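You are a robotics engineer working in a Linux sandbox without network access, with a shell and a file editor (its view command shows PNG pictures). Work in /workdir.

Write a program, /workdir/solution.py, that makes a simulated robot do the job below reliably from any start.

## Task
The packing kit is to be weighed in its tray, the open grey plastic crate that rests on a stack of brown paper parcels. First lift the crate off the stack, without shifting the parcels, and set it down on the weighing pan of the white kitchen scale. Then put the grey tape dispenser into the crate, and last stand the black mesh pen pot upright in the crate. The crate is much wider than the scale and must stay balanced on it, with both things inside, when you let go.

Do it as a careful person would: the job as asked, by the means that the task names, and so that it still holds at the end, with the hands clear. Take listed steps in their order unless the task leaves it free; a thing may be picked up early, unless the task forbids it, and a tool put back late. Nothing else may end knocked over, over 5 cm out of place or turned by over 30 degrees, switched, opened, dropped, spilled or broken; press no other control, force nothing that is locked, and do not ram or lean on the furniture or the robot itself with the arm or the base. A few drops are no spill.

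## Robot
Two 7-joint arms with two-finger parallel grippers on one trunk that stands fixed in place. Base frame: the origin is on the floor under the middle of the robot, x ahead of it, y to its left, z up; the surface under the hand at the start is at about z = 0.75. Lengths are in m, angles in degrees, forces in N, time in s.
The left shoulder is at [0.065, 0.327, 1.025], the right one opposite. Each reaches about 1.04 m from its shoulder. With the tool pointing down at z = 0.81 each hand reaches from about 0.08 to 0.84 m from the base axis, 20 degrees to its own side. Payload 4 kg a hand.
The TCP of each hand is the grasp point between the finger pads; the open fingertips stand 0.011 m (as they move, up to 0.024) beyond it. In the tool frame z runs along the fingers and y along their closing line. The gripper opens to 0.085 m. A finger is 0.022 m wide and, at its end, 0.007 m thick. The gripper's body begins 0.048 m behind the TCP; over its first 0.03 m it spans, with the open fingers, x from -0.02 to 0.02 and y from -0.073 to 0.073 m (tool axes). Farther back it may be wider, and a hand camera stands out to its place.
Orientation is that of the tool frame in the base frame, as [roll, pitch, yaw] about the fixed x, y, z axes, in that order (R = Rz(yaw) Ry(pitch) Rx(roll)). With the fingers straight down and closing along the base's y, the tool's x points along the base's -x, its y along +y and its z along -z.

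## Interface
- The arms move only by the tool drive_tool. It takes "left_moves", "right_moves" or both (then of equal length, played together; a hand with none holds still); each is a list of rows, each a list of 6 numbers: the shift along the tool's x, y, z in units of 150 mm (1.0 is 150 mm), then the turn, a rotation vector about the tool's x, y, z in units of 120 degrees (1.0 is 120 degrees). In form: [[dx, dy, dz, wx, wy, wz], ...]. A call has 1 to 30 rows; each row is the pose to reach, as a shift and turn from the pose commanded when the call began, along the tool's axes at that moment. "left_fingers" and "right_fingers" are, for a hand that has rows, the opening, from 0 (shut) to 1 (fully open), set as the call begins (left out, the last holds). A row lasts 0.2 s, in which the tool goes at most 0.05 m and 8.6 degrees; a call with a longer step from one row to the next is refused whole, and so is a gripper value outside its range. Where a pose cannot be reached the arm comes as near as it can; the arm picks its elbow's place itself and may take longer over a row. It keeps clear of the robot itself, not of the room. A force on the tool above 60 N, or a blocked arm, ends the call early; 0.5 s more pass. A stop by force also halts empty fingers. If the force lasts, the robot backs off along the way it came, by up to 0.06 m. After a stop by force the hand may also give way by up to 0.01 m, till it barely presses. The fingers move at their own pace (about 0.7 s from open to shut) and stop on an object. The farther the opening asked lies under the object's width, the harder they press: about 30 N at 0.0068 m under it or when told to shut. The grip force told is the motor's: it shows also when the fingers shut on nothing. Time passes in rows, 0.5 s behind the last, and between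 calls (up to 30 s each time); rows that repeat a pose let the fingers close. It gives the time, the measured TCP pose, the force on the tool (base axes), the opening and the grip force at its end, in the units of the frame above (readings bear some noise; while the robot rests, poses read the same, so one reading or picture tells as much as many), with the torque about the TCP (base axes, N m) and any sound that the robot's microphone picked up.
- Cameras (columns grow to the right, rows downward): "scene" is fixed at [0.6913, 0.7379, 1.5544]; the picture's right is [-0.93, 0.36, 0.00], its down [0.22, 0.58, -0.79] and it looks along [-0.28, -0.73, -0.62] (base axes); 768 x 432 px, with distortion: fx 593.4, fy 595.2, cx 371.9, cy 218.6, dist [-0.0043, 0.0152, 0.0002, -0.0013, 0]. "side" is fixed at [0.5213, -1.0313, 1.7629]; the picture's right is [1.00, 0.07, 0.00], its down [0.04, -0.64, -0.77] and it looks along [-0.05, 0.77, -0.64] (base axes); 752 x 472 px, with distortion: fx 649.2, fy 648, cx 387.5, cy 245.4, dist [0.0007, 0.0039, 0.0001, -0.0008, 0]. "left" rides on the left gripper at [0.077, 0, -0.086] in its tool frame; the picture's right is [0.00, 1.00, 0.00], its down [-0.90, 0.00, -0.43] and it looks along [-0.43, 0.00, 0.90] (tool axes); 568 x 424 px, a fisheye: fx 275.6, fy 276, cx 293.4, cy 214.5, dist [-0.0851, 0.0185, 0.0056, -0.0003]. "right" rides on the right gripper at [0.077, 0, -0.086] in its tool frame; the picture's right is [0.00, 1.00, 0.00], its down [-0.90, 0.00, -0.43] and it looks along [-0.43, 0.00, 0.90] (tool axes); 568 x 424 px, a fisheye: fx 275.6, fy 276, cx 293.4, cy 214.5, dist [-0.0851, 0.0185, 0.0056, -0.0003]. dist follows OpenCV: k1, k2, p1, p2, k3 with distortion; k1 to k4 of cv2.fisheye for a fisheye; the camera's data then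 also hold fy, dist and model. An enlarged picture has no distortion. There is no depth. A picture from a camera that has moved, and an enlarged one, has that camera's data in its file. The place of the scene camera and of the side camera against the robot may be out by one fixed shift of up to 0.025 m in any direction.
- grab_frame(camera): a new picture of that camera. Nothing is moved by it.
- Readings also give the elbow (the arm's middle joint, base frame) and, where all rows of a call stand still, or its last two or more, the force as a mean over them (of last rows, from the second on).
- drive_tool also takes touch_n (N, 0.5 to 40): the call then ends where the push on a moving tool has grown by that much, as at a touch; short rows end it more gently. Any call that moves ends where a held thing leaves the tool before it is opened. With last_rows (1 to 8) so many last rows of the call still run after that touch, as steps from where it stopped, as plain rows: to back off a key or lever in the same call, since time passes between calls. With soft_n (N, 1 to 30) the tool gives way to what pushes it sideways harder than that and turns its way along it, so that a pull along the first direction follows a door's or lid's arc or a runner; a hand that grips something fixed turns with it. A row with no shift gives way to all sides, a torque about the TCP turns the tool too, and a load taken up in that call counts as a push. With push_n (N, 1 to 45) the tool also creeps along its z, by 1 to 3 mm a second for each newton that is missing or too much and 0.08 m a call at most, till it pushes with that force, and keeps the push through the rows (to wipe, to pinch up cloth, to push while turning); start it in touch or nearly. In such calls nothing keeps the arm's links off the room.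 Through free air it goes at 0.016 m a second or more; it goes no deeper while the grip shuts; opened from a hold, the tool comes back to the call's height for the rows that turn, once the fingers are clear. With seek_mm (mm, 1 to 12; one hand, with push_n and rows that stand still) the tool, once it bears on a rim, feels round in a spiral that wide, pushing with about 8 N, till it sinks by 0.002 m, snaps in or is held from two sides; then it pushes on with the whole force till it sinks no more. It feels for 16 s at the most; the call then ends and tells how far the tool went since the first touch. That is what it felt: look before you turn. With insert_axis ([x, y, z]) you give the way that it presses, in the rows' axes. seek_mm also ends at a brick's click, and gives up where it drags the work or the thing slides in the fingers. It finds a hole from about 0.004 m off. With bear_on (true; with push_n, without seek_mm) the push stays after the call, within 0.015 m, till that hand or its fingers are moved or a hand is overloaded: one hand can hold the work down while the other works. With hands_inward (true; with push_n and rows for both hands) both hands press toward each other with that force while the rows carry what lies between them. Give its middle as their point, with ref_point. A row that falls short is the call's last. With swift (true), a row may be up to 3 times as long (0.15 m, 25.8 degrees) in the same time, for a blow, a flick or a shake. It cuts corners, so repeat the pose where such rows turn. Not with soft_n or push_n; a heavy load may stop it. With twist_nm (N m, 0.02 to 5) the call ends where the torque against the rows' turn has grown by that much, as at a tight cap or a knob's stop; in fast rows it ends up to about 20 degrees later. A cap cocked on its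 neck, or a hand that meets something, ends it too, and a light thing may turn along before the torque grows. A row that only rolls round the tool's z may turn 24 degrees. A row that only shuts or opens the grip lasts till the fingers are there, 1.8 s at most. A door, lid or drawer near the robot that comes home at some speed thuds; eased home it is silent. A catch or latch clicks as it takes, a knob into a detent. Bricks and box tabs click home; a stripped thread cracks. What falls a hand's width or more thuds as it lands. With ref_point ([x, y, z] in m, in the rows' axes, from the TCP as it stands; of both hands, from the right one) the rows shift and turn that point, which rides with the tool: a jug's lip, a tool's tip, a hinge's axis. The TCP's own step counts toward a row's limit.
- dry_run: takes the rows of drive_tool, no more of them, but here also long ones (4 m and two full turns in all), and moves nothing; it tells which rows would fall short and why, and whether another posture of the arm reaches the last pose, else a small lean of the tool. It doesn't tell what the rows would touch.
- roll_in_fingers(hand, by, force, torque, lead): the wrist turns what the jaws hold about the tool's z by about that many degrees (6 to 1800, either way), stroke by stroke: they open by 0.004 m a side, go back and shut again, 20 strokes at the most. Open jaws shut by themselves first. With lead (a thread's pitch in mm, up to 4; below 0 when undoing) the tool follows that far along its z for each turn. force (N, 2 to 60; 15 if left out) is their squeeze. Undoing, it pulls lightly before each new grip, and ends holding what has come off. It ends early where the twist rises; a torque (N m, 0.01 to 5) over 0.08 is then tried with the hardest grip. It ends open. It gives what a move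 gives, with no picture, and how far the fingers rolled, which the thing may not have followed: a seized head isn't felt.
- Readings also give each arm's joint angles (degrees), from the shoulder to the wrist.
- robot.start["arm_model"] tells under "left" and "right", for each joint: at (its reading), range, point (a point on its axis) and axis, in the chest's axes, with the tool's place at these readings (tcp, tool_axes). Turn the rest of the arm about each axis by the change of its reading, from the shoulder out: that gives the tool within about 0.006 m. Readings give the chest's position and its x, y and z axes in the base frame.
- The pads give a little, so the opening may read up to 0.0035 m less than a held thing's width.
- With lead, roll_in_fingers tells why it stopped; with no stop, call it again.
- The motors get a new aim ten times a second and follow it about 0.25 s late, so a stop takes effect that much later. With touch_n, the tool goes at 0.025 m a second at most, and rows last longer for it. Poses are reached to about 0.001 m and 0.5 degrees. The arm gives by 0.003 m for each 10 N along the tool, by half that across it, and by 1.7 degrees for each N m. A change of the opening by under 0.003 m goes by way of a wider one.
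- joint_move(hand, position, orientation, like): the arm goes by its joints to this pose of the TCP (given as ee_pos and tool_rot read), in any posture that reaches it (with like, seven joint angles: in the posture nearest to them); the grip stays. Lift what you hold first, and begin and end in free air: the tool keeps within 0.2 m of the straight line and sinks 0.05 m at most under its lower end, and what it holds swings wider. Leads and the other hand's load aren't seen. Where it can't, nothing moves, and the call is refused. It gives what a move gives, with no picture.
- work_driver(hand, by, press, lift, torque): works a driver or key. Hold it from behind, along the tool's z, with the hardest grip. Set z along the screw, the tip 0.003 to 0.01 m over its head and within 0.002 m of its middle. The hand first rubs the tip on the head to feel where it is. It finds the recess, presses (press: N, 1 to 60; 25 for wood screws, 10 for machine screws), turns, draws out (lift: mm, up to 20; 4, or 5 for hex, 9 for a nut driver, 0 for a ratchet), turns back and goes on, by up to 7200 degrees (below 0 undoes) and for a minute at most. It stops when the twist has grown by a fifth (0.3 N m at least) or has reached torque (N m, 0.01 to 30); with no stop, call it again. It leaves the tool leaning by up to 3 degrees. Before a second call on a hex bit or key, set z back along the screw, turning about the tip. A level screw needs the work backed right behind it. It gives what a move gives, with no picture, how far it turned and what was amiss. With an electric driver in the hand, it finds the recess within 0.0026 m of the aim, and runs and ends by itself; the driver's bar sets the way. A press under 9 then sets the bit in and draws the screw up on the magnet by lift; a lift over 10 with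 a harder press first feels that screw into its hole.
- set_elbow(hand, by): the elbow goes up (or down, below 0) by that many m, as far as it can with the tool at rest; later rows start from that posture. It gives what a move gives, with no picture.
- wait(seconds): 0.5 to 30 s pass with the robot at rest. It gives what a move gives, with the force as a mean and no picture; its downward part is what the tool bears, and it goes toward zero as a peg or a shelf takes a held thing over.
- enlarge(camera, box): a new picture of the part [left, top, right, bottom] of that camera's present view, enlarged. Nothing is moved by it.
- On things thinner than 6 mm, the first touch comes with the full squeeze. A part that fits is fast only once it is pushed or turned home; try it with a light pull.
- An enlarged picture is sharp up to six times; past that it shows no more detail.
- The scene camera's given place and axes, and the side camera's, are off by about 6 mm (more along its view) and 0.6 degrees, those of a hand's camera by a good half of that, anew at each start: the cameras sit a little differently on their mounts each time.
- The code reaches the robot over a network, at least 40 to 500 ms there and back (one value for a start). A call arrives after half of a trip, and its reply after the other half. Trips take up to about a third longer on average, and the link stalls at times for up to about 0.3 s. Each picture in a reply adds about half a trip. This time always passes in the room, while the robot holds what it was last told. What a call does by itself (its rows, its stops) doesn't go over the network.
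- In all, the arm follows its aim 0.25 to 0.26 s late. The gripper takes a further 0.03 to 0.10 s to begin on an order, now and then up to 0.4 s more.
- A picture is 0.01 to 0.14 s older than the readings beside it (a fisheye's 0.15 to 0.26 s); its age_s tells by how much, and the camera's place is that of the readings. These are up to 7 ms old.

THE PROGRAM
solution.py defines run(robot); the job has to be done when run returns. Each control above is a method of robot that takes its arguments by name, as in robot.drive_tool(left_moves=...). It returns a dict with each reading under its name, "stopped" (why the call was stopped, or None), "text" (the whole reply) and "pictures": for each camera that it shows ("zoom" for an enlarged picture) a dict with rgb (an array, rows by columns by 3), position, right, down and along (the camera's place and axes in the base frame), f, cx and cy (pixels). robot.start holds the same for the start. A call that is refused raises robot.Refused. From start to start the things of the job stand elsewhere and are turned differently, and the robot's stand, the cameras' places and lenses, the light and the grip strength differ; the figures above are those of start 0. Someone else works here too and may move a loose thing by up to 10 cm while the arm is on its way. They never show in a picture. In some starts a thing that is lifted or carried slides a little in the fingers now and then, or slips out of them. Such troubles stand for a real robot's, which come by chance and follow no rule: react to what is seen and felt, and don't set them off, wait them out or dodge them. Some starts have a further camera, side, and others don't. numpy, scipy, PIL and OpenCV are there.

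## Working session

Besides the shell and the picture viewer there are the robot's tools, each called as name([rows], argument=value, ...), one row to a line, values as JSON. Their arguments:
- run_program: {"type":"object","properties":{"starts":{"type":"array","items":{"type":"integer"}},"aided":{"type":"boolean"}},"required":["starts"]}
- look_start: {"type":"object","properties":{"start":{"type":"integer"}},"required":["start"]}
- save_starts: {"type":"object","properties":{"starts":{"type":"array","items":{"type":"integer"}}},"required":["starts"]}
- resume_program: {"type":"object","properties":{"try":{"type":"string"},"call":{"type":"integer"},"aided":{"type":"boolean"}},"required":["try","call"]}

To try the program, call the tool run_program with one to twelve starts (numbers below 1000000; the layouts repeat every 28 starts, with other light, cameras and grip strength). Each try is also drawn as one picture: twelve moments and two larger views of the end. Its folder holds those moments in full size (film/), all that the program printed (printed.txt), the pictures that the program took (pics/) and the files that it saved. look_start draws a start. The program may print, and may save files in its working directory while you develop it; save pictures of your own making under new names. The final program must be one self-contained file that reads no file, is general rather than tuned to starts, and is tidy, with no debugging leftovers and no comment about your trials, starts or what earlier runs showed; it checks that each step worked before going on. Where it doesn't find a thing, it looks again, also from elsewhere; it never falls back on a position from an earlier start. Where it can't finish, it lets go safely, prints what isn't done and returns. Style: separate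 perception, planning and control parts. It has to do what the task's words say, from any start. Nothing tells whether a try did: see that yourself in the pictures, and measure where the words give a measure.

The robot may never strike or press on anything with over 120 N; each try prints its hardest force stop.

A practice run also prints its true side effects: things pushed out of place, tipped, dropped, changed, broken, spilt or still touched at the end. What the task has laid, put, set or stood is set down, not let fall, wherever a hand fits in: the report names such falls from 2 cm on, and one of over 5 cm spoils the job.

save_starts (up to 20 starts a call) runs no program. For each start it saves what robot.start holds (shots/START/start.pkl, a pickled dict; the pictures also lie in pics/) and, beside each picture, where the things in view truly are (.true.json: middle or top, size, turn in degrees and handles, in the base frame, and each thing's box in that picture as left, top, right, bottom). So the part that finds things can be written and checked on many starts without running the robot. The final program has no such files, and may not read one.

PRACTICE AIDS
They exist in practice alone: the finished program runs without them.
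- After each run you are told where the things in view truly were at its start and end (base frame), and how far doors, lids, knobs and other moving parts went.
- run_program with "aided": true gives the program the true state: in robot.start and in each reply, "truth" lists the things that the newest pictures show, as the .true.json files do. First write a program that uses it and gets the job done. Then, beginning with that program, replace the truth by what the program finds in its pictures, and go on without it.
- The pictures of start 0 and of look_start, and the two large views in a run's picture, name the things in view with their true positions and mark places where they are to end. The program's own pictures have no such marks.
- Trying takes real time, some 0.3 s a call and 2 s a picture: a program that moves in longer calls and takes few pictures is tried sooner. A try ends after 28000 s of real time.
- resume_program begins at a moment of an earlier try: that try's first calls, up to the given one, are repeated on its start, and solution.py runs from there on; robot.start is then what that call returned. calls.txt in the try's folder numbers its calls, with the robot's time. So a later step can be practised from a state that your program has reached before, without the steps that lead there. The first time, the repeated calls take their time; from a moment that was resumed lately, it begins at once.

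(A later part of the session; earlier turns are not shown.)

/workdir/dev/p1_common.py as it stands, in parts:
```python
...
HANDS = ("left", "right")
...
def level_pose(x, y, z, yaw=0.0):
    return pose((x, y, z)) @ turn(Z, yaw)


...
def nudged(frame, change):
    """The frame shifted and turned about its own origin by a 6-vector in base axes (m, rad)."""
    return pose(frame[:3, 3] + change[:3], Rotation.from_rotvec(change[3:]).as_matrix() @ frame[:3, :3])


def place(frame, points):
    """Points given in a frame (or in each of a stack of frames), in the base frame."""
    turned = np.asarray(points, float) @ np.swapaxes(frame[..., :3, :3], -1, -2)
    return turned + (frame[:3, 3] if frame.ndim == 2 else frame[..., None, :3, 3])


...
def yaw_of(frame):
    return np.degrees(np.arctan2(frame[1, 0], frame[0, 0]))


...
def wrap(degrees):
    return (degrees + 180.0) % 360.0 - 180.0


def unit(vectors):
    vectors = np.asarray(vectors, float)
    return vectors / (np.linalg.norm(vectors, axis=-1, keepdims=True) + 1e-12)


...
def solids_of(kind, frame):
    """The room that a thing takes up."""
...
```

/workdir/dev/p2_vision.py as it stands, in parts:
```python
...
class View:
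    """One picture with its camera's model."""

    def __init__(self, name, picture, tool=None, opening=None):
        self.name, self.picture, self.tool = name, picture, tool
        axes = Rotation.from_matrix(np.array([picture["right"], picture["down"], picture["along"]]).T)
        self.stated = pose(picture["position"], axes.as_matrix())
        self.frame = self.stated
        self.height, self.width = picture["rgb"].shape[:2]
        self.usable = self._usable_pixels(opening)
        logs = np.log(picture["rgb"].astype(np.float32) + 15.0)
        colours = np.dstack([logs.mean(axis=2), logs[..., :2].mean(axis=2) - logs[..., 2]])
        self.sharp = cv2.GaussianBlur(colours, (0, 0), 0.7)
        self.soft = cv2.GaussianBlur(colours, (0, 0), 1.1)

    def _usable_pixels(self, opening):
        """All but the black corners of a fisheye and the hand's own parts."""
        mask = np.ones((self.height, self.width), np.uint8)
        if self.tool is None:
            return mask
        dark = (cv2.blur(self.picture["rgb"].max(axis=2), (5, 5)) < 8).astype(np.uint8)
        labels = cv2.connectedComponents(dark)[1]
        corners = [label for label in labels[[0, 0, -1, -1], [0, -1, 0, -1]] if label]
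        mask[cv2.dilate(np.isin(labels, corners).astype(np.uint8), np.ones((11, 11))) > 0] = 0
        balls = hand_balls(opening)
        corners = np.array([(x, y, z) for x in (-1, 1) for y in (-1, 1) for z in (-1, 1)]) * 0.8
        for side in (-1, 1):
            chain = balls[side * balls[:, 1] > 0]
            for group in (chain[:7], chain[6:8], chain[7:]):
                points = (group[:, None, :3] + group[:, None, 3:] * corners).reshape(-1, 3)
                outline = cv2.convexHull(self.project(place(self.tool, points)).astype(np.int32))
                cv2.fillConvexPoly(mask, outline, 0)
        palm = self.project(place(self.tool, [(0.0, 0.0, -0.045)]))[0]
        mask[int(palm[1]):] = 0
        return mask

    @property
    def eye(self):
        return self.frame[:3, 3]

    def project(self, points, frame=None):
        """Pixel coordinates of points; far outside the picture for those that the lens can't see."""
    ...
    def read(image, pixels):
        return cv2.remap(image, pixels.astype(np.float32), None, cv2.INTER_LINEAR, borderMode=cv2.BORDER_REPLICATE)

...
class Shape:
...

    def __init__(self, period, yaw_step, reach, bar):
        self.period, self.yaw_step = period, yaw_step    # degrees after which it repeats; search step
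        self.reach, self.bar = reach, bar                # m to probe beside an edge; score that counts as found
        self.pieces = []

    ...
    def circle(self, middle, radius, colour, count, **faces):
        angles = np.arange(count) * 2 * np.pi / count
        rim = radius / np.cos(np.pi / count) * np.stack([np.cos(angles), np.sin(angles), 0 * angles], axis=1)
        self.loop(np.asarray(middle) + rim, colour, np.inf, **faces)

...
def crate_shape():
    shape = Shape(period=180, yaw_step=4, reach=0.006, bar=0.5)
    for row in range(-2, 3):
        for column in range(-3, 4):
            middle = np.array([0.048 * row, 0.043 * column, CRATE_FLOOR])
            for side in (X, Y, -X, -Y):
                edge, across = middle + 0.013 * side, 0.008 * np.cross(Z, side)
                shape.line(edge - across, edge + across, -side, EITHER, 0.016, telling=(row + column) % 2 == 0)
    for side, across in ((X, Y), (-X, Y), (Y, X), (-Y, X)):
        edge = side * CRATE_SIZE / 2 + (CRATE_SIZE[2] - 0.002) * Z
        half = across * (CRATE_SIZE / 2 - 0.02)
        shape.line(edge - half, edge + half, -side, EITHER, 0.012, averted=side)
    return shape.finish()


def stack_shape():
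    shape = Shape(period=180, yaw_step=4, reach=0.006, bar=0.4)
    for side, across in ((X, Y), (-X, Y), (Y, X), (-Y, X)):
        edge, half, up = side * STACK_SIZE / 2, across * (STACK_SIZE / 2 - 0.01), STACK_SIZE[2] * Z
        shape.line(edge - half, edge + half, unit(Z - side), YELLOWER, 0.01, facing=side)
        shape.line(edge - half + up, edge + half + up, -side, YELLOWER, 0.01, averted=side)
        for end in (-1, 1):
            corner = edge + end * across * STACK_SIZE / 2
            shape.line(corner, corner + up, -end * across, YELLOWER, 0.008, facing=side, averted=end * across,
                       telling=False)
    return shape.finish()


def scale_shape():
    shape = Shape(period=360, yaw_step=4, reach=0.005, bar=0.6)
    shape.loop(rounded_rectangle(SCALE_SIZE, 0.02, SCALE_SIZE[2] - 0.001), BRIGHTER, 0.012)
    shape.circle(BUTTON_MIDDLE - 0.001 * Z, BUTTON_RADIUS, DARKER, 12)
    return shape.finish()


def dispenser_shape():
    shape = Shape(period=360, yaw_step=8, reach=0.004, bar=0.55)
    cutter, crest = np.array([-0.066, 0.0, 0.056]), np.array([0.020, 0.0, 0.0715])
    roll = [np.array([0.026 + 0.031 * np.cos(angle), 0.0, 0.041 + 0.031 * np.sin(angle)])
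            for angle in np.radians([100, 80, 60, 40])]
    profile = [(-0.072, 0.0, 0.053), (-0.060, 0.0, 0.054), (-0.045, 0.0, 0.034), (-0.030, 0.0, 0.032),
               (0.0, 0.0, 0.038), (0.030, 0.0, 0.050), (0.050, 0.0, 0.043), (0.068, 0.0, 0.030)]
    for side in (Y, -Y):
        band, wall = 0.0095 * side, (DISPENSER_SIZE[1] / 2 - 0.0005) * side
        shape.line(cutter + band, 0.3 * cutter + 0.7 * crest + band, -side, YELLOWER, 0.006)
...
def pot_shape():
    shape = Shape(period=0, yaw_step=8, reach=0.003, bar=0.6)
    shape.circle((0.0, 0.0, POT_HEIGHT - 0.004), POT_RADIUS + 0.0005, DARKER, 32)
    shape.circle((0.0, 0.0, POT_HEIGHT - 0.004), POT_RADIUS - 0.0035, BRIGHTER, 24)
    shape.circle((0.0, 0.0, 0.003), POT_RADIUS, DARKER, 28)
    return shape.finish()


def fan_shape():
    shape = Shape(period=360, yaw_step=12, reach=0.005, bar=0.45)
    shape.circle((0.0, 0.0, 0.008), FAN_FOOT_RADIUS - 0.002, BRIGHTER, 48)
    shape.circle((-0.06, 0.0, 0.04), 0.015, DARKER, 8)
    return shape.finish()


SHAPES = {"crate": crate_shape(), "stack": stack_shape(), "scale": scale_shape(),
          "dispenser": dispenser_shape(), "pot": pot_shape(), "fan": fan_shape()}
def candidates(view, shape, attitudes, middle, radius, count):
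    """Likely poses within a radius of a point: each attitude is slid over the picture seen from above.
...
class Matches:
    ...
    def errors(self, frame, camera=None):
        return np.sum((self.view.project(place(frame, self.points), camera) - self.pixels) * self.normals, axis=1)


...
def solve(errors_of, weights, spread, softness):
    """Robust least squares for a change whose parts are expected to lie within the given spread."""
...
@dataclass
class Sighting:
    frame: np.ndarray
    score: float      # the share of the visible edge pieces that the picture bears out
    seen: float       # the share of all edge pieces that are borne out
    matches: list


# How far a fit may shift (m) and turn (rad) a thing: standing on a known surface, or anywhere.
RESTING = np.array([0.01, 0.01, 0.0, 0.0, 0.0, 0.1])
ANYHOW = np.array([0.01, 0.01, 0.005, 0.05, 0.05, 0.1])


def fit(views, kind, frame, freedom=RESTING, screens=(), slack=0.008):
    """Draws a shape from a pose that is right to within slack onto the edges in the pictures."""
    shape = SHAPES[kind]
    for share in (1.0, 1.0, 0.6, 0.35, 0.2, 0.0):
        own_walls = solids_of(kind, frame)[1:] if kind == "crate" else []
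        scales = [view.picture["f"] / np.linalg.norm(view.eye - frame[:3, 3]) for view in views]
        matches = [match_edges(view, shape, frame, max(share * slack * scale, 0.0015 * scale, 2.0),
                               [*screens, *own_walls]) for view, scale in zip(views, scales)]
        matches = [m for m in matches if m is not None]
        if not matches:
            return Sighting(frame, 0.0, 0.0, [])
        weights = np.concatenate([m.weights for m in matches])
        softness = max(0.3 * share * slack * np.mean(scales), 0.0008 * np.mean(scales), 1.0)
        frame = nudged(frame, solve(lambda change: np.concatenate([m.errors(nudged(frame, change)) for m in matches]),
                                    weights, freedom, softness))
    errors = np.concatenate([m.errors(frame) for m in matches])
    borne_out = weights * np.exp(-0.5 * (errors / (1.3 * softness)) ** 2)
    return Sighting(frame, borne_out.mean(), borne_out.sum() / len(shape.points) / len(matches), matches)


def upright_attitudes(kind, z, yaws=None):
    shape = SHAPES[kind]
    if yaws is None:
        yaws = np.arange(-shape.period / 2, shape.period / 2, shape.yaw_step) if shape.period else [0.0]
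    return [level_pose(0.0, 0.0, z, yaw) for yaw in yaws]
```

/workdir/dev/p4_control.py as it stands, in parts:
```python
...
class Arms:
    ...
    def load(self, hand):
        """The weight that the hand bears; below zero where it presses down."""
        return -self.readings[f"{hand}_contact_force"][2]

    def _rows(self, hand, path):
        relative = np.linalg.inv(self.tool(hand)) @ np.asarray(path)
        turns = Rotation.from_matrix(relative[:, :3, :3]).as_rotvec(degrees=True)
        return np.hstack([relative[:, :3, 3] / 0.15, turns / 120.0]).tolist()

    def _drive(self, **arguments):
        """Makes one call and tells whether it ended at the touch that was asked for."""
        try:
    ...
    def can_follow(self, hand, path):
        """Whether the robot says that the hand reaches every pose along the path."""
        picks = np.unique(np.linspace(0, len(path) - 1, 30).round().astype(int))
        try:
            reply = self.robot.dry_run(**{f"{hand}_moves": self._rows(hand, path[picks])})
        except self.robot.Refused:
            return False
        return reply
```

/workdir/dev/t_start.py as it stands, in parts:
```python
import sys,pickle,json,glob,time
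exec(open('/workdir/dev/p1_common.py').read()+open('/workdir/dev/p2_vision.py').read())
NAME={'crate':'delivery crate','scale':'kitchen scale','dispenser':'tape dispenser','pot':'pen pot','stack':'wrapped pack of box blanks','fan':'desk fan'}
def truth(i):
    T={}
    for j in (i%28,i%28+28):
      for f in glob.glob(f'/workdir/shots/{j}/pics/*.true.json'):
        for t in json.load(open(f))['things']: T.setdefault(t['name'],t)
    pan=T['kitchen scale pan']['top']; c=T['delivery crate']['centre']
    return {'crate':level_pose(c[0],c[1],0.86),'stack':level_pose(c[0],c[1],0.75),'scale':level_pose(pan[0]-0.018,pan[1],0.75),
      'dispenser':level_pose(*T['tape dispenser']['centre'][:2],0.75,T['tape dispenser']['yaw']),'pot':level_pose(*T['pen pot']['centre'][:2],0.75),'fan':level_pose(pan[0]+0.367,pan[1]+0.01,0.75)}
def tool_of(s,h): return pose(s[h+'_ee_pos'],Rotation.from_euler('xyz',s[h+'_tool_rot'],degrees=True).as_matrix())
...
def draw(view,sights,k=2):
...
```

run_program(starts=[0,1,16,11], aided=true)

```text
start 0: the program ran to its end; ended at 14 s after 13 calls; force stops 0; side effects: none; picture: runs/007_start0/film.png
truly, at the start (base frame, m): delivery crate middle [0.41, 0.25, 0.92], turned -90.0 degrees; kitchen scale pan top [0.458, -0.15, 0.768], turned -90.0 degrees; tape dispenser middle [0.324, -0.349, 0.786], turned 23.0 degrees; crate top [0.41, 0.25, 0.872], turned -90.0 degrees; pen pot middle [0.771, 0.115, 0.799], turned -28.0 degrees; wrapped pack of box blanks middle [0.41, 0.25, 0.832], turned -90.0 degrees; wrapped pack of box blanks middle [0.41, 0.25, 0.777], turned -90.0 degrees; kitchen scale tare button middle [0.354, -0.205, 0.769], slid to -0.0 (shut 0.0, open 0.002); kitchen scale middle [0.44, -0.15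, 0.759], turned -90.0 degrees; top green box blank tuck flap middle [0.598, 0.313, 0.758], turned to -0.1 degrees (shut 90.0, open 0.0); green box blank tuck flap middle [0.595, 0.319, 0.754], turned to 0.0 degrees (shut 90.0, open 0.0)
truly, at the end (base frame, m): delivery crate middle [0.41, 0.25, 0.92], turned -90.0 degrees; kitchen scale pan top [0.458, -0.15, 0.768], turned -90.0 degrees; tape dispenser middle [0.324, -0.349, 0.786], turned 23.0 degrees; crate top [0.41, 0.25, 0.872], turned -90.0 degrees; pen pot middle [0.771, 0.115, 0.799], turned -28.0 degrees; ink pad middle [0.549, -0.555, 0.757], turned -90.0 degrees; order card middle [0.55, -0.4, 0.75], turned -88.0 degrees; wrapped pack of box blanks middle [0.41, 0.25, 0.832], turned -90.0 degrees; ink pad lid middle [0.621, -0.555, 0.752], turned to 180.0 degrees (shut 0.0, open 180.0); marker pen middle [0.58, -0.67, 0.759], turned -2.0 degrees; kitchen scale tare button middle [0.354, -0.205, 0.769], slid to -0.0 (shut 0.0, open 0.002); wrapped pack of box blanks middle [0.41, 0.25, 0.777], turned -90.0 degrees; round sticker middle [0.696, -0.485, 0.751], turned -90.0 degrees; round sticker middle [0.696, -0.447, 0.751], turned -90.0 degrees; round sticker middle [0.696, -0.523, 0.751], turned -90.0 degrees; rubber stamp middle [0.7, -0.37, 0.789], turned -90.0 degrees
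truly, parts that move: kitchen scale tare button slides from 0 (shut) to 2 (open) mm: -0 at the start, -0 to -0 on the way, -0 at the end; top green box blank tuck flap turns from 90 (shut) to 0 (open) degrees: -0.1 at the start, -0.1 to -0.1 on the way, -0.1 at the end; green box blank tuck flap turns from 90 (shut) to 0 (open) degrees: 0 at the start, 0 to 0 on the way, 0 at the end; desk fan vanes turns from 0 (shut) to 180 (open) degrees: -0 at the start, -0 to -0 on the way, -0 at the end; green box blank tuck flap turns from 90 (shut) to 0 (open) degrees: 0 at the start, 0 to 0 on the way, 0 at the end; desk fan speed dial turns from 0 (shut) to 120 (open) degrees: 0 at the start, 0 to 0 on the way, 0 at the end; green box blank tuck flap turns from 90 (shut) to 0 (open) degrees: 0 at the start, 0 to 0 on the way, 0 at the end; top green box blank lid turns from 90 (shut) to 0 (open) degrees: 0 at the start, 0 to 0 on the way, 0 at the end
right {'stopped': None, 'text': 'every row is in reach', 'every row is in reach': '', 'pictures': {}}
right {'stopped': None, 'text': 'right hand would fall short: row 11, 12, 13, 14, 15, 16, 17, 18, 19, 20, 21, 22 (row 11: joint 4, 6 at its end (1 is at the shoulder); short by 0.035 m and 0.0 degrees; another posture of the arm reaches the last pose)', 'right hand would fall short': 'row 11, 12, 13, 14, 15, 16, 17, 18, 19, 20, 21, 22 (row 11: joint 4, 6 at its end (1 is at the shoulder); short by 0.035 m and 0.0 degrees; another posture of the arm reaches the last pose)', 'pictures': {}}
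right {'stopped': None, 'text': 'right hand would fall short: row 12, 13, 14 (row 12: joint 6, 7 at its end (1 is at the shoulder); short by 0.006 m and 2.0 degrees; another posture of the arm reaches the last pose)', 'right hand would fall short': 'row 12, 13, 14 (row 12: joint 6, 7 at its end (1 is at the shoulder); short by 0.006 m and 2.0 degrees; another posture of the arm reaches the last pose)', 'pictures': {}}
left {'stopped': None, 'text': 'every row is in reach', 'every row is in reach': '', 'pictures': {}}
right {'stopped': None, 'text': 'right hand would fall short: row 20, 21, 22, 23, 24, 25, 26, 27, 28, 29, 30 (row 20: joint 6, 7 at its end (1 is at the shoulder); short by 0.002 m and 111.0 degrees; another posture of the arm reaches the last pose)', 'right hand would fall short': 'row 20, 21, 22, 23, 24, 25, 26, 27, 28, 29, 30 (row 20: joint 6, 7 at its end (1 is at the shoulder); short by 0.002 m and 111.0 degrees; another posture of the arm reaches the last pose)', 'pictures': {}}

start 1: the program ran to its end; ended at 13 s after 8 calls; force stops 0; side effects: none; picture: runs/007_start1/film.png
truly, at the start (base frame, m): delivery crate middle [0.46, 0.3, 0.92], turned -90.0 degrees; kitchen scale pan top [0.508, -0.1, 0.768], turned -90.0 degrees; tape dispenser middle [0.379, -0.492, 0.786], turned -178.0 degrees; crate top [0.46, 0.3, 0.872], turned -90.0 degrees; pen pot middle [0.69, 0.042, 0.799], turned 35.0 degrees; wrapped pack of box blanks middle [0.46, 0.3, 0.832], turned -90.0 degrees; kitchen scale tare button middle [0.404, -0.155, 0.769], slid to -0.0 (shut 0.0, open 0.002); wrapped pack of box blanks middle [0.46, 0.3, 0.777], turned -90.0 degrees; kitchen scale middle [0.49, -0.1, 0.759], turned -90.0 degrees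; desk fan vanes middle [0.843, -0.09, 1.015], turned to -0.0 degrees (shut 0.0, open 180.0)
truly, at the end (base frame, m): delivery crate middle [0.46, 0.3, 0.92], turned -90.0 degrees; kitchen scale pan top [0.508, -0.1, 0.768], turned -90.0 degrees; tape dispenser middle [0.379, -0.492, 0.786], turned -178.0 degrees; crate top [0.46, 0.3, 0.872], turned -90.0 degrees; pen pot middle [0.69, 0.042, 0.799], turned 35.0 degrees; ink pad middle [0.599, -0.505, 0.757], turned -90.0 degrees; order card middle [0.6, -0.35, 0.75], turned -88.0 degrees; wrapped pack of box blanks middle [0.46, 0.3, 0.832], turned -90.0 degrees; ink pad lid middle [0.671, -0.505, 0.752], turned to 180.0 degrees (shut 0.0, open 180.0); marker pen middle [0.63, -0.62, 0.759], turned -2.0 degrees; kitchen scale tare button middle [0.404, -0.155, 0.769], slid to -0.0 (shut 0.0, open 0.002); wrapped pack of box blanks middle [0.46, 0.3, 0.777], turned -90.0 degrees; round sticker middle [0.746, -0.435, 0.751], turned -90.0 degrees; round sticker middle [0.746, -0.397, 0.751], turned -90.0 degrees; round sticker middle [0.746, -0.473, 0.751], turned -90.0 degrees; rubber stamp middle [0.75, -0.32, 0.789], turned -90.0 degrees
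truly, parts that move: kitchen scale tare button slides from 0 (shut) to 2 (open) mm: -0 at the start, -0 to -0 on the way, -0 at the end; desk fan vanes turns from 0 (shut) to 180 (open) degrees: -0 at the start, -0 to -0 on the way, -0 at the end; top green box blank tuck flap turns from 90 (shut) to 0 (open) degrees: -0.1 at the start, -0.1 to -0.1 on the way, -0.1 at the end; green box blank tuck flap turns from 90 (shut) to 0 (open) degrees: 0 at the start, 0 to 0 on the way, 0 at the end; desk fan speed dial turns from 0 (shut) to 120 (open) degrees: 0 at the start, 0 to 0 on the way, 0 at the end; top green box blank lid turns from 90 (shut) to 0 (open) degrees: 0 at the start, 0 to 0 on the way, 0 at the end; ink pad lid turns from 0 (shut) to 180 (open) degrees: 180 at the start, 180 to 180 on the way, 180 at the end

start 16: the program ran to its end; ended at 12 s after 8 calls; force stops 0; side effects: none; picture: runs/007_start16/film.png
truly, at the start (base frame, m): delivery crate middle [0.46, 0.25, 0.92], turned -90.0 degrees; kitchen scale pan top [0.508, -0.15, 0.768], turned -90.0 degrees; tape dispenser middle [0.493, -0.41, 0.786], turned -92.0 degrees; crate top [0.46, 0.25, 0.872], turned -90.0 degrees; pen pot middle [0.7, -0.151, 0.799], turned 87.0 degrees; wrapped pack of box blanks middle [0.46, 0.25, 0.832], turned -90.0 degrees; kitchen scale tare button middle [0.404, -0.205, 0.769], slid to -0.0 (shut 0.0, open 0.002); wrapped pack of box blanks middle [0.46, 0.25, 0.777], turned -90.0 degrees; kitchen scale middle [0.49, -0.15, 0.759], turned -90.0 degrees; desk fan vanes middle [0.843, -0.14, 1.015], turned to -0.0 degrees (shut 0.0, open 180.0)
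truly, at the end (base frame, m): delivery crate middle [0.46, 0.25, 0.92], turned -90.0 degrees; kitchen scale pan top [0.508, -0.15, 0.768], turned -90.0 degrees; tape dispenser middle [0.493, -0.41, 0.786], turned -92.0 degrees; crate top [0.46, 0.25, 0.872], turned -90.0 degrees; pen pot middle [0.7, -0.151, 0.799], turned 87.0 degrees; ink pad middle [0.599, -0.555, 0.757], turned -90.0 degrees; order card middle [0.6, -0.4, 0.75], turned -88.0 degrees; wrapped pack of box blanks middle [0.46, 0.25, 0.832], turned -90.0 degrees; ink pad lid middle [0.671, -0.555, 0.752], turned to 180.0 degrees (shut 0.0, open 180.0); marker pen middle [0.63, -0.67, 0.759], turned -2.0 degrees; kitchen scale tare button middle [0.404, -0.205, 0.769], slid to -0.0 (shut 0.0, open 0.002); wrapped pack of box blanks middle [0.46, 0.25, 0.777], turned -90.0 degrees; round sticker middle [0.746, -0.485, 0.751], turned -90.0 degrees; round sticker middle [0.746, -0.447, 0.751], turned -90.0 degrees; rubber stamp middle [0.75, -0.37, 0.789], turned -90.0 degrees; round sticker middle [0.746, -0.523, 0.751], turned -90.0 degrees
truly, parts that move: kitchen scale tare button slides from 0 (shut) to 2 (open) mm: -0 at the start, -0 to -0 on the way, -0 at the end; desk fan vanes turns from 0 (shut) to 180 (open) degrees: -0 at the start, -0 to -0 on the way, -0 at the end; top green box blank tuck flap turns from 90 (shut) to 0 (open) degrees: -0.1 at the start, -0.1 to -0.1 on the way, -0.1 at the end; green box blank tuck flap turns from 90 (shut) to 0 (open) degrees: 0 at the start, 0 to 0 on the way, 0 at the end; desk fan speed dial turns from 0 (shut) to 120 (open) degrees: 0 at the start, 0 to 0 on the way, 0 at the end; top green box blank lid turns from 90 (shut) to 0 (open) degrees: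 0 at the start, 0 to 0 on the way, 0 at the end; ink pad lid turns from 0 (shut) to 180 (open) degrees: 180 at the start, 180 to 180 on the way, 180 at the end

start 11: the program ran to its end; ended at 16 s after 8 calls; force stops 0; side effects: none; picture: runs/007_start11/film.png
truly, at the start (base frame, m): delivery crate middle [0.46, 0.25, 0.92], turned -90.0 degrees; kitchen scale pan top [0.508, -0.15, 0.768], turned -90.0 degrees; tape dispenser middle [0.383, -0.604, 0.786], turned 62.0 degrees; crate top [0.46, 0.25, 0.872], turned -90.0 degrees; pen pot middle [0.669, 0.034, 0.799], turned -171.0 degrees; wrapped pack of box blanks middle [0.46, 0.25, 0.832], turned -90.0 degrees; wrapped pack of box blanks middle [0.46, 0.25, 0.777], turned -90.0 degrees; kitchen scale tare button middle [0.404, -0.205, 0.769], slid to -0.0 (shut 0.0, open 0.002); kitchen scale middle [0.49, -0.15, 0.759], turned -90.0 degrees
truly, at the end (base frame, m): delivery crate middle [0.46, 0.25, 0.92], turned -90.0 degrees; kitchen scale pan top [0.508, -0.15, 0.768], turned -90.0 degrees; tape dispenser middle [0.383, -0.604, 0.786], turned 62.0 degrees; crate top [0.46, 0.25, 0.872], turned -90.0 degrees; pen pot middle [0.669, 0.034, 0.799], turned -171.0 degrees; ink pad middle [0.599, -0.555, 0.757], turned -90.0 degrees; order card middle [0.6, -0.4, 0.75], turned -88.0 degrees; wrapped pack of box blanks middle [0.46, 0.25, 0.832], turned -90.0 degrees; ink pad lid middle [0.671, -0.555, 0.752], turned to 180.0 degrees (shut 0.0, open 180.0); marker pen middle [0.63, -0.67, 0.759], turned -2.0 degrees; kitchen scale tare button middle [0.404, -0.205, 0.769], slid to -0.0 (shut 0.0, open 0.002); wrapped pack of box blanks middle [0.46, 0.25, 0.777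], turned -90.0 degrees; round sticker middle [0.746, -0.485, 0.751], turned -90.0 degrees; round sticker middle [0.746, -0.447, 0.751], turned -90.0 degrees; round sticker middle [0.746, -0.523, 0.751], turned -90.0 degrees; rubber stamp middle [0.75, -0.37, 0.789], turned -90.0 degrees
truly, parts that move: kitchen scale tare button slides from 0 (shut) to 2 (open) mm: -0 at the start, -0 to -0 on the way, -0 at the end; desk fan vanes turns from 0 (shut) to 180 (open) degrees: -0 at the start, -0 to -0 on the way, -0 at the end; top green box blank tuck flap turns from 90 (shut) to 0 (open) degrees: -0.1 at the start, -0.1 to -0.1 on the way, -0.1 at the end; green box blank tuck flap turns from 90 (shut) to 0 (open) degrees: 0 at the start, 0 to 0 on the way, 0 at the end; desk fan speed dial turns from 0 (shut) to 120 (open) degrees: 0 at the start, 0 to 0 on the way, 0 at the end; top green box blank lid turns from 90 (shut) to 0 (open) degrees: 0 at the start, 0 to 0 on the way, 0 at the end; ink pad lid turns from 0 (shut) to 180 (open) degrees: 180 at the start, 180 to 180 on the way, 180 at the end
```

```bash
cd /workdir && python3 - <<'EOF'
import re
p='dev/p4_control.py'; s=open(p).read()
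s=s.replace('''        turns = Rotation.from_matrix(relative[:, :3, :3]).as_rotvec(degrees=True)
        return''','''        turns = Rotation.from_matrix(relative[:, :3, :3]).as_rotvec(degrees=True)
        for index in range(1, len(turns)):
            if np.linalg.norm(turns[index] - turns[index - 1]) > 180.0:
                turns[index] -= 360.0 * unit(turns[index])
        return''')
s=s.replace("        return reply\n","        return \"fall short\" not in reply[\"text\"]\n")
open(p,'w').write(s)
p='dev/p2_vision.py'; s=open(p).read()
s=s.replace('''        mask[int(palm[1]):] = 0
        return mask
''','''        mask[int(palm[1]):] = 0
        return cv2.erode(mask, np.ones((15, 15), np.uint8))
''')
s=s.replace('''        mask[cv2.dilate(np.isin(labels, corners).astype(np.uint8), np.ones((11, 11))) > 0] = 0
''','''        mask[np.isin(labels, corners)] = 0
''')
open(p,'w').write(s)
EOF
cat > dev/rec.py <<'EOF'
import pickle, glob, cv2, numpy as np
def records(d):
    out=[]
    with open(d+'/record.pkl','rb') as f:
        while True:
            try: name,a,rep=pickle.load(f)
            except EOFError: break
            if isinstance(rep,dict):
                for p in (rep.get('pictures') or {}).values(): p['rgb']=cv2.imdecode(p['rgb'],cv2.IMREAD_COLOR)
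            out.append((name,a,rep))
    return out
EOF
cat > dev/t_rec.py <<'EOF'
import sys; _argv=sys.argv; sys.argv=['x']
exec(open('/workdir/dev/t_start.py').read().split("if __name__")[0]); sys.argv=_argv
exec(open('/workdir/dev/rec.py').read())
def views_of(d):
    V=[]; last=None
    for n,(name,a,rep) in enumerate(records(d)):
        if not isinstance(rep,dict): continue
        if 'left_ee_pos' in rep: last=rep
        if name in('start','grab_frame'):
            for h,p in rep['pictures'].items():
                v=View(h,p,tool_of(last,h),last[h+'_width']); v.call=n; v.truth={t['name']:t for t in rep.get('truth') or []}; V.append(v)
    return V
def tile(ims,cols):
    ims=list(ims)+[np.zeros_like(ims[0])]*(-len(ims)%cols)
    return np.vstack([np.hstack(ims[i:i+cols]) for i in range(0,len(ims),cols)])
EOF
cat > dev/t_a.py <<'EOF'
exec(open('/workdir/dev/t_rec.py').read())
V=views_of('/workdir/runs/007_start16')
cv2.imwrite('/workdir/dev/s1.png',tile([draw(v,[],1) for v in V],3))
EOF
python3 dev/t_a.py; ls -la runs/007_start16
```

```text
total 3320
drwxr-xr-x  4 agent agent    4096 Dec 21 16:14 .
drwxr-xr-x 15 agent agent    4096 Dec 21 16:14 ..
-rw-r--r--  1 agent agent     154 Jan  1  1970 calls.txt
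drwxr-xr-x  2 agent agent    4096 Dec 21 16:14 film
-rw-r--r--  1 agent agent 1033388 Jan  1  1970 film.png
drwxr-xr-x  2 agent agent    4096 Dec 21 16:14 pics
-rw-r--r--  1 agent agent       0 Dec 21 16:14 printed.txt
-rw-r--r--  1 agent agent 2324724 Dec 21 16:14 record.pkl
-rw-r--r--  1 agent agent   12517 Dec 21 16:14 solution.py
```

View /workdir/dev/s1.png

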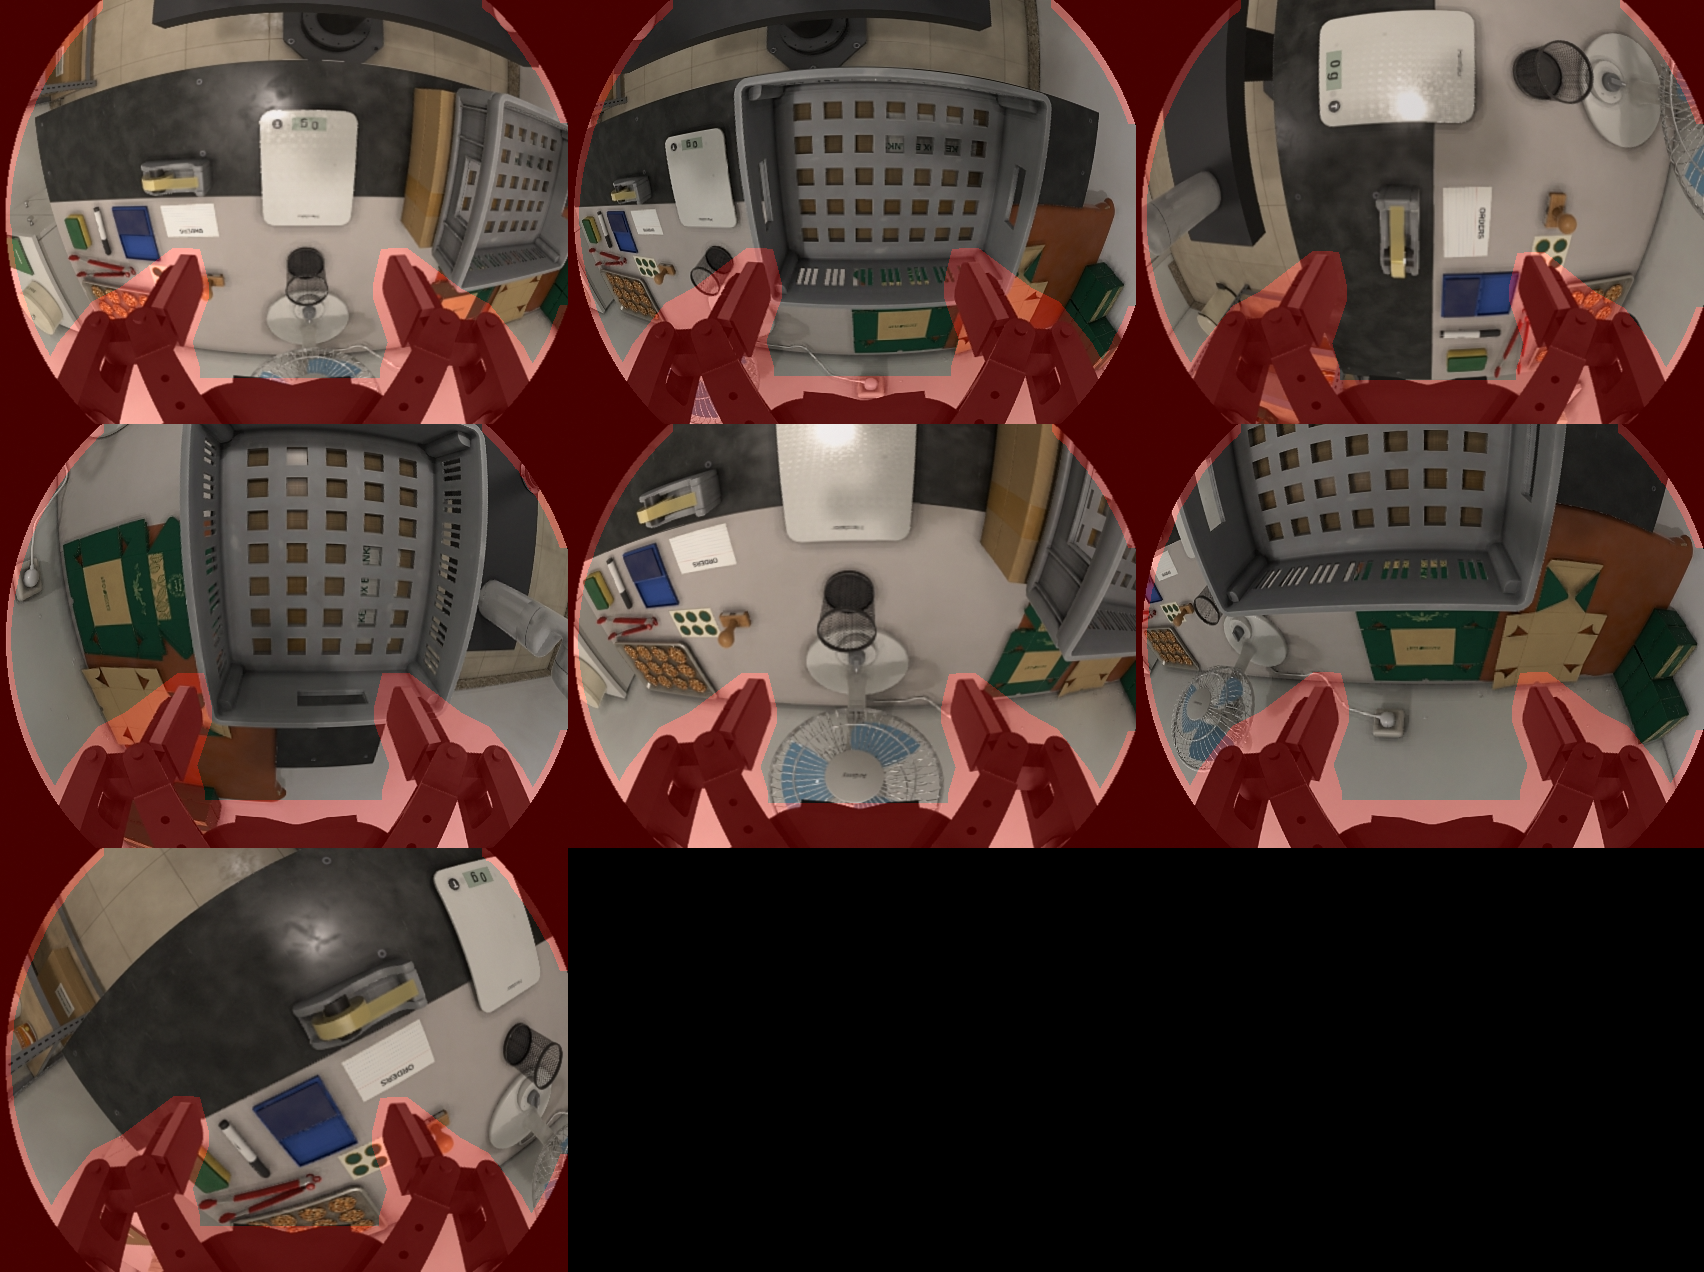

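```bash
cd /workdir && python3 - <<'EOF'
p='dev/p2_vision.py'; s=open(p).read()
i=s.index('def upright_attitudes')
s=s[:i]+'''def upright_attitudes(kind, z, yaws=None):
    shape = SHAPES[kind]
    if yaws is None:
        yaws = np.arange(-shape.period / 2, shape.period / 2, shape.yaw_step) if shape.period else [0.0]
    return [level_pose(0.0, 0.0, z, yaw) for yaw in yaws]


def search(view, kind, attitudes, middle, radius, screens=()):
    """The best convincing sighting of a thing within a radius of a point, or None."""
    starts = candidates(view, SHAPES[kind], attitudes, middle, radius, 5)
    sightings = [fit([view], kind, frame, screens=screens) for frame in starts]
    return max((sighting for sighting in sightings if sighting.convincing), key=lambda s: s.merit, default=None)


def calibrate(sightings):
    """The error of each camera's mount and the pose of each thing that explain all sightings best.

    The things must have stood still on their surfaces while the hands moved and turned.
    """
    kinds = sorted({sighting.kind for sighting in sightings})
    starts = {sighting.kind: sighting.frame for sighting in sightings}
    matches = [(sighting.kind, m) for sighting in sightings for m in sighting.matches]

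    def unpack(change):
        parts = change.reshape(-1, 6)
        return ({hand: nudged(np.eye(4), part) for hand, part in zip(HANDS, parts)},
                {kind: nudged(starts[kind], part) for kind, part in zip(kinds, parts[len(HANDS):])})

    def errors_of(change):
        mounts, frames = unpack(change)
        return np.concatenate([m.errors(frames[kind], m.view.stated @ mounts[m.view.hand]) for kind, m in matches])

    weights = np.concatenate([m.weights for _, m in matches])
    return unpack(solve(errors_of, weights, np.concatenate([MOUNT_ERROR] * len(HANDS) + [RESTING] * len(kinds)), 1.5))
'''
s=s.replace('''    def __init__(self, name, picture, tool=None, opening=None):
        self.name, self.picture, self.tool = name, picture, tool''','''    def __init__(self, hand, picture, tool=None, opening=None):
        self.hand, self.picture, self.tool = hand, picture, tool''')
s=s.replace('''class Sighting:
    frame: np.ndarray
    score: float      # the share of the visible edge pieces that the picture bears out
    seen: float       # the share of all edge pieces that are borne out
    matches: list
''','''class Sighting:
    kind: str
    frame: np.ndarray
    score: float      # the share of the visible edge pieces that the picture bears out
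    seen: float       # the share of all edge pieces that are borne out
    matches: list

    @property
    def convincing(self):
        return self.score >= SHAPES[self.kind].bar and self.seen >= SHAPES[self.kind].least

    @property
    def merit(self):
        return self.score * np.sqrt(self.seen)
''')
s=s.replace('''ANYHOW = np.array([0.01, 0.01, 0.005, 0.05, 0.05, 0.1])
''','''ANYHOW = np.array([0.01, 0.01, 0.005, 0.05, 0.05, 0.1])
MOUNT_ERROR = np.array([0.002, 0.002, 0.002, 0.003, 0.003, 0.003])
''')
s=s.replace("return Sighting(frame, 0.0, 0.0, [])","return Sighting(kind, frame, 0.0, 0.0, [])").replace("return Sighting(frame, borne_out","return Sighting(kind, frame, borne_out")
s=s.replace('''    def __init__(self, period, yaw_step, reach, bar):
        self.period, self.yaw_step = period, yaw_step    # degrees after which it repeats; search step
        self.reach, self.bar = reach, bar                # m to probe beside an edge; score that counts as found
''','''    def __init__(self, period, yaw_step, reach, bar, least):
        self.period, self.yaw_step = period, yaw_step    # degrees after which it repeats; search step
        self.reach = reach                               # m to probe beside an edge
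        self.bar, self.least = bar, least                # the score and the share seen that count as found
''')
for a,b in (("reach=0.006, bar=0.5)","reach=0.006, bar=0.5, least=0.2)"),("reach=0.006, bar=0.4)","reach=0.006, bar=0.4, least=0.08)"),("reach=0.005, bar=0.6)","reach=0.005, bar=0.6, least=0.35)"),("reach=0.004, bar=0.55)","reach=0.004, bar=0.55, least=0.25)"),("reach=0.003, bar=0.6)","reach=0.003, bar=0.5, least=0.3)"),("reach=0.005, bar=0.45)","reach=0.005, bar=0.5, least=0.3)")):
    assert a in s; s=s.replace(a,b)
open(p,'w').write(s)
EOF
cat > dev/t_b.py <<'EOF'
exec(open('/workdir/dev/t_rec.py').read())
for i in (0,1,16,11):
    V=views_of(f'/workdir/runs/007_start{i}'); T=truth(i)
    scr=solids_of('crate',T['crate'])+solids_of('stack',T['stack'])
    S={}
    for n,v in enumerate(V):
        out=[]
        for k in ('scale','crate','dispenser','pot','fan','stack'):
            sc=[] if k=='crate' else scr[:5] if k=='stack' else scr
            cs=candidates(v,SHAPES[k],upright_attitudes(k,T[k][2,3],[yaw_of(T[k])]),T[k][:3,3],0.02,1)
            if not cs: continue
            s=fit([v],k,cs[0],screens=sc)
            if s.convincing: S.setdefault(n,[]).append(s)
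            d=(s.frame-T[k])[:2,3]*1000
            out.append(f"{k[:4]} {d[0]:.0f},{d[1]:.0f},{wrap(yaw_of(s.frame)-yaw_of(T[k])):.0f} {s.score:.2f}/{s.seen:.2f}")
        if i in(0,16): print(i,n,v.hand,' | '.join(out))
    for use in ([0,1,2,3],[0,1,2,3,4,5,6]):
      for kinds in (('scale','crate'),('scale','crate','dispenser','pot')):
        M,F=calibrate([s for n in use for s in S.get(n,[]) if s.kind in kinds])
        print('  ',i,len(use),[ (h[0],np.round(M[h][:3,3]*1000,1).tolist(),np.round(Rotation.from_matrix(M[h][:3,:3]).as_rotvec(degrees=True),2).tolist()) for h in HANDS],{k[:3]:np.round(np.r_[(F[k]-T[k])[:2,3]*1000,wrap(yaw_of(F[k])-yaw_of(T[k]))],1).tolist() for k in F})
EOF
python3 dev/t_b.py
```

```text
0 0 right scal -5,-1,-0 0.88/0.88 | crat -8,-5,0 0.76/0.50 | disp -4,-0,-2 0.78/0.47 | pot -9,-5,-0 0.77/0.44 | fan -3,-2,1 0.85/0.85 | stac 14,-3,1 0.50/0.07
0 1 left scal -3,5,0 0.92/0.67 | crat -5,-4,-0 0.52/0.49 | disp 1,4,-2 0.79/0.48 | pot -7,-1,-0 0.69/0.53
0 2 right scal -3,4,0 0.84/0.84 | disp -1,7,-0 0.70/0.44 | fan -2,3,-2 0.71/0.71
0 3 left crat 3,-2,-0 0.58/0.49 | pot 0,1,-0 0.73/0.73
0 4 right scal -5,-2,-0 0.82/0.47 | crat -7,-8,0 0.97/0.06 | disp 11,1,12 0.54/0.13 | pot -9,-5,-0 0.52/0.38 | fan -1,-3,0 0.75/0.75
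0 5 left scal -3,3,2 1.00/0.16 | crat -1,-1,-0 0.55/0.34 | pot -4,-0,-0 0.71/0.63 | fan 3,2,5 0.69/0.58
0 6 right scal -6,-4,0 0.93/0.81 | disp -5,-2,1 0.64/0.35 | fan -4,-4,-4 0.62/0.62
   0 4 [('l', [6.5, 2.5, -2.2], [-0.07, -0.38, 0.0]), ('r', [3.7, 3.9, -2.6], [-0.16, -0.19, 0.16])] {'cra': [-1.9, 1.0, -0.2], 'sca': [-1.0, 0.6, -0.3]}
   0 4 [('l', [6.5, 2.3, -2.4], [-0.1, -0.39, 0.1]), ('r', [3.5, 4.8, -2.3], [-0.05, -0.13, 0.1])] {'cra': [-2.0, 1.0, -0.3], 'dis': [-0.7, 0.7, -0.9], 'pot': [-0.8, -0.1, -0.1], 'sca': [-1.2, 0.6, -0.2]}
   0 7 [('l', [5.3, 0.4, -3.3], [-0.37, -0.27, 0.01]), ('r', [3.6, 3.6, -3.1], [-0.24, -0.18, 0.1])] {'cra': [-1.4, 0.9, -0.1], 'sca': [-0.8, 0.5, -0.1]}
   0 7 [('l', [5.4, 1.4, -3.1], [-0.2, -0.29, 0.05]), ('r', [4.0, 4.6, -2.7], [-0.1, -0.17, 0.04])] {'cra': [-1.6, 0.9, -0.1], 'dis': [-0.8, 0.4, -0.1], 'pot': [-0.3, 0.1, 0.3], 'sca': [-0.9, 0.5, -0.1]}
   1 4 [('l', [9.4, 2.7, -3.0], [0.25, -0.69, -0.02]), ('r', [0.9, 2.6, -1.5], [-0.31, 0.32, 0.04])] {'cra': [-4.4, 1.1, 0.3], 'sca': [-0.9, -1.2, 0.3]}
   1 4 [('l', [8.5, 2.2, -2.9], [0.19, -0.58, 0.08]), ('r', [0.7, 3.3, -1.4], [-0.2, 0.34, 0.03])] {'cra': [-4.4, 1.1, 0.2], 'dis': [0.9, -3.8, 1.7], 'pot': [-1.3, -1.8, -0.1], 'sca': [-1.1, -1.2, 0.3]}
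   1 7 [('l', [7.5, 0.6, -4.2], [-0.06, -0.57, 0.11]), ('r', [2.3, 2.4, -1.8], [-0.39, 0.14, 0.11])] {'cra': [-3.5, 0.9, 0.1], 'sca': [-0.7, -1.7, 0.1]}
   1 7 [('l', [6.6, 0.4, -4.2], [-0.09, -0.46, 0.15]), ('r', [1.2, 3.2, -0.7], [-0.22, 0.27, 0.13])] {'cra': [-3.4, 0.9, 0.1], 'dis': [0.6, -2.3, 0.7], 'pot': [-0.8, -2.5, -0.1], 'sca': [-0.9, -1.8, 0.1]}
16 0 right scal -5,1,0 0.97/0.97 | crat -6,1,1 0.85/0.43 | disp -4,-0,1 0.75/0.45 | pot -3,1,-0 0.70/0.70 | fan 2,0,-0 0.78/0.78
16 1 left scal -4,-5,0 0.94/0.94 | crat -5,-0,0 0.73/0.68 | disp -1,-11,2 0.75/0.45 | pot -3,-6,-0 0.73/0.39
16 2 right scal -1,4,-0 0.98/0.98 | disp -1,5,-0 0.64/0.44 | pot 1,5,-1 0.64/0.64 | fan 4,4,-2 0.58/0.58
16 3 left crat -6,-3,-0 0.71/0.62
16 4 right scal -4,1,-0 0.99/0.55 | crat -9,9,0 0.00/0.00 | disp -2,1,1 0.80/0.50 | pot -5,1,-1 0.72/0.72 | fan 1,0,-0 0.68/0.68
16 5 left scal -7,-8,1 0.92/0.14 | crat -8,-1,-0 0.77/0.46 | pot -4,-6,-0 0.73/0.49 | fan 7,-7,15 0.67/0.57
16 6 right scal -3,2,0 0.95/0.82 | disp -1,3,2 0.70/0.42 | pot -4,1,-0 0.68/0.68 | fan 1,1,-6 0.54/0.54
   16 4 [('l', [-5.7, 0.5, 2.0], [-0.09, 0.69, -0.07]), ('r', [-0.6, 1.6, 2.0], [-0.18, 0.05, -0.16])] {'cra': [-4.0, -1.3, 0.3], 'sca': [-1.1, 0.2, 0.2]}
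   16 4 [('l', [-6.3, 0.3, 2.1], [-0.11, 0.78, 0.02]), ('r', [-0.2, 2.2, 2.9], [-0.05, 0.05, -0.16])] {'cra': [-4.1, -1.2, 0.3], 'dis': [-0.0, 1.0, 0.7], 'pot': [-1.0, 1.1, 2.9], 'sca': [-1.1, 0.4, 0.2]}
   16 7 [('l', [-3.2, 2.5, 2.1], [0.23, 0.46, -0.13]), ('r', [-0.1, 2.0, 1.4], [-0.12, 0.02, -0.23])] {'cra': [-4.9, -1.5, 0.2], 'sca': [-1.4, 0.1, 0.2]}
   16 7 [('l', [-4.5, 2.3, 2.4], [0.19, 0.64, -0.05]), ('r', [0.7, 1.8, 1.7], [-0.1, -0.03, -0.17])] {'cra': [-4.7, -1.4, 0.2], 'dis': [0.6, 1.3, 1.3], 'pot': [-1.0, 1.3, -4.2], 'sca': [-1.1, 0.7, 0.2]}
   11 4 [('l', [3.9, 2.2, 0.2], [0.08, 0.1, -0.11]), ('r', [-2.5, 1.5, -2.3], [-0.19, 0.22, -0.1])] {'cra': [-3.1, 1.0, -0.2], 'sca': [-1.7, -1.4, 0.0]}
   11 4 [('l', [3.9, 2.2, 0.2], [0.08, 0.1, -0.12]), ('r', [-2.4, 1.6, -2.2], [-0.18, 0.22, -0.1])] {'cra': [-3.1, 1.0, -0.2], 'dis': [-1.5, -1.7, -0.7], 'pot': [-0.7, -1.8, -0.2], 'sca': [-1.6, -1.3, 0.0]}
   11 7 [('l', [2.8, 1.1, 0.1], [-0.11, 0.25, -0.2]), ('r', [-1.2, -0.1, -2.6], [-0.43, 0.1, -0.14])] {'cra': [-2.8, 1.0, 0.0], 'sca': [-0.9, -1.3, 0.0]}
   11 7 [('l', [2.8, 1.1, 0.0], [-0.1, 0.25, -0.2]), ('r', [-1.3, 0.2, -2.2], [-0.36, 0.13, -0.15])] {'cra': [-2.9, 1.0, 0.0], 'dis': [-1.1, -2.3, -0.4], 'pot': [-0.7, -1.1, 0.3], 'sca': [-1.0, -1.3, 0.0]}
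```

```bash
cd /workdir && cat > dev/t_c.py <<'EOF'
exec(open('/workdir/dev/t_rec.py').read())
i=16
V=views_of(f'/workdir/runs/007_start{i}'); T=truth(i)
scr=solids_of('crate',T['crate'])+solids_of('stack',T['stack'])
S=[]
for v in V:
    for k in ('scale','crate','dispenser','pot'):
        cs=candidates(v,SHAPES[k],upright_attitudes(k,T[k][2,3],[yaw_of(T[k])]),T[k][:3,3],0.02,1)
        if cs:
            s=fit([v],k,cs[0],screens=[] if k=='crate' else scr)
            if s.convincing: S.append(s)
M,F=calibrate(S)
ims=[]
for v in (V[1],V[3]):
    v.frame=v.stated@M[v.hand]
    xs=T['crate'][0,3]+np.arange(-0.17,0.17,0.0005); ys=T['crate'][1,3]+np.arange(-0.2,0.2,0.0005)
    g=np.dstack(np.broadcast_arrays(xs[:,None],ys[None,:],0.872)); im=v.read(v.picture['rgb'],v.project(g))[...,::-1].copy()
    g[...,2]=0.978; im2=v.read(v.picture['rgb'],v.project(g))[...,::-1].copy()
    for m,zz in ((im,0),(im2,1)):
      m[:]=(255*(m/255.)**0.6).astype(np.uint8)
      for p in place(F['crate'],SHAPES['crate'].points):
        if (p[2]>0.9)==zz: cv2.circle(m,(int(round((p[1]-ys[0])/0.0005)),int(round((p[0]-xs[0])/0.0005))),2,(0,0,255),-1)
      ims.append(m)
cv2.imwrite('/workdir/dev/s1.png',tile(ims,2))
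EOF
python3 dev/t_c.py
```

```text
(no output)
```

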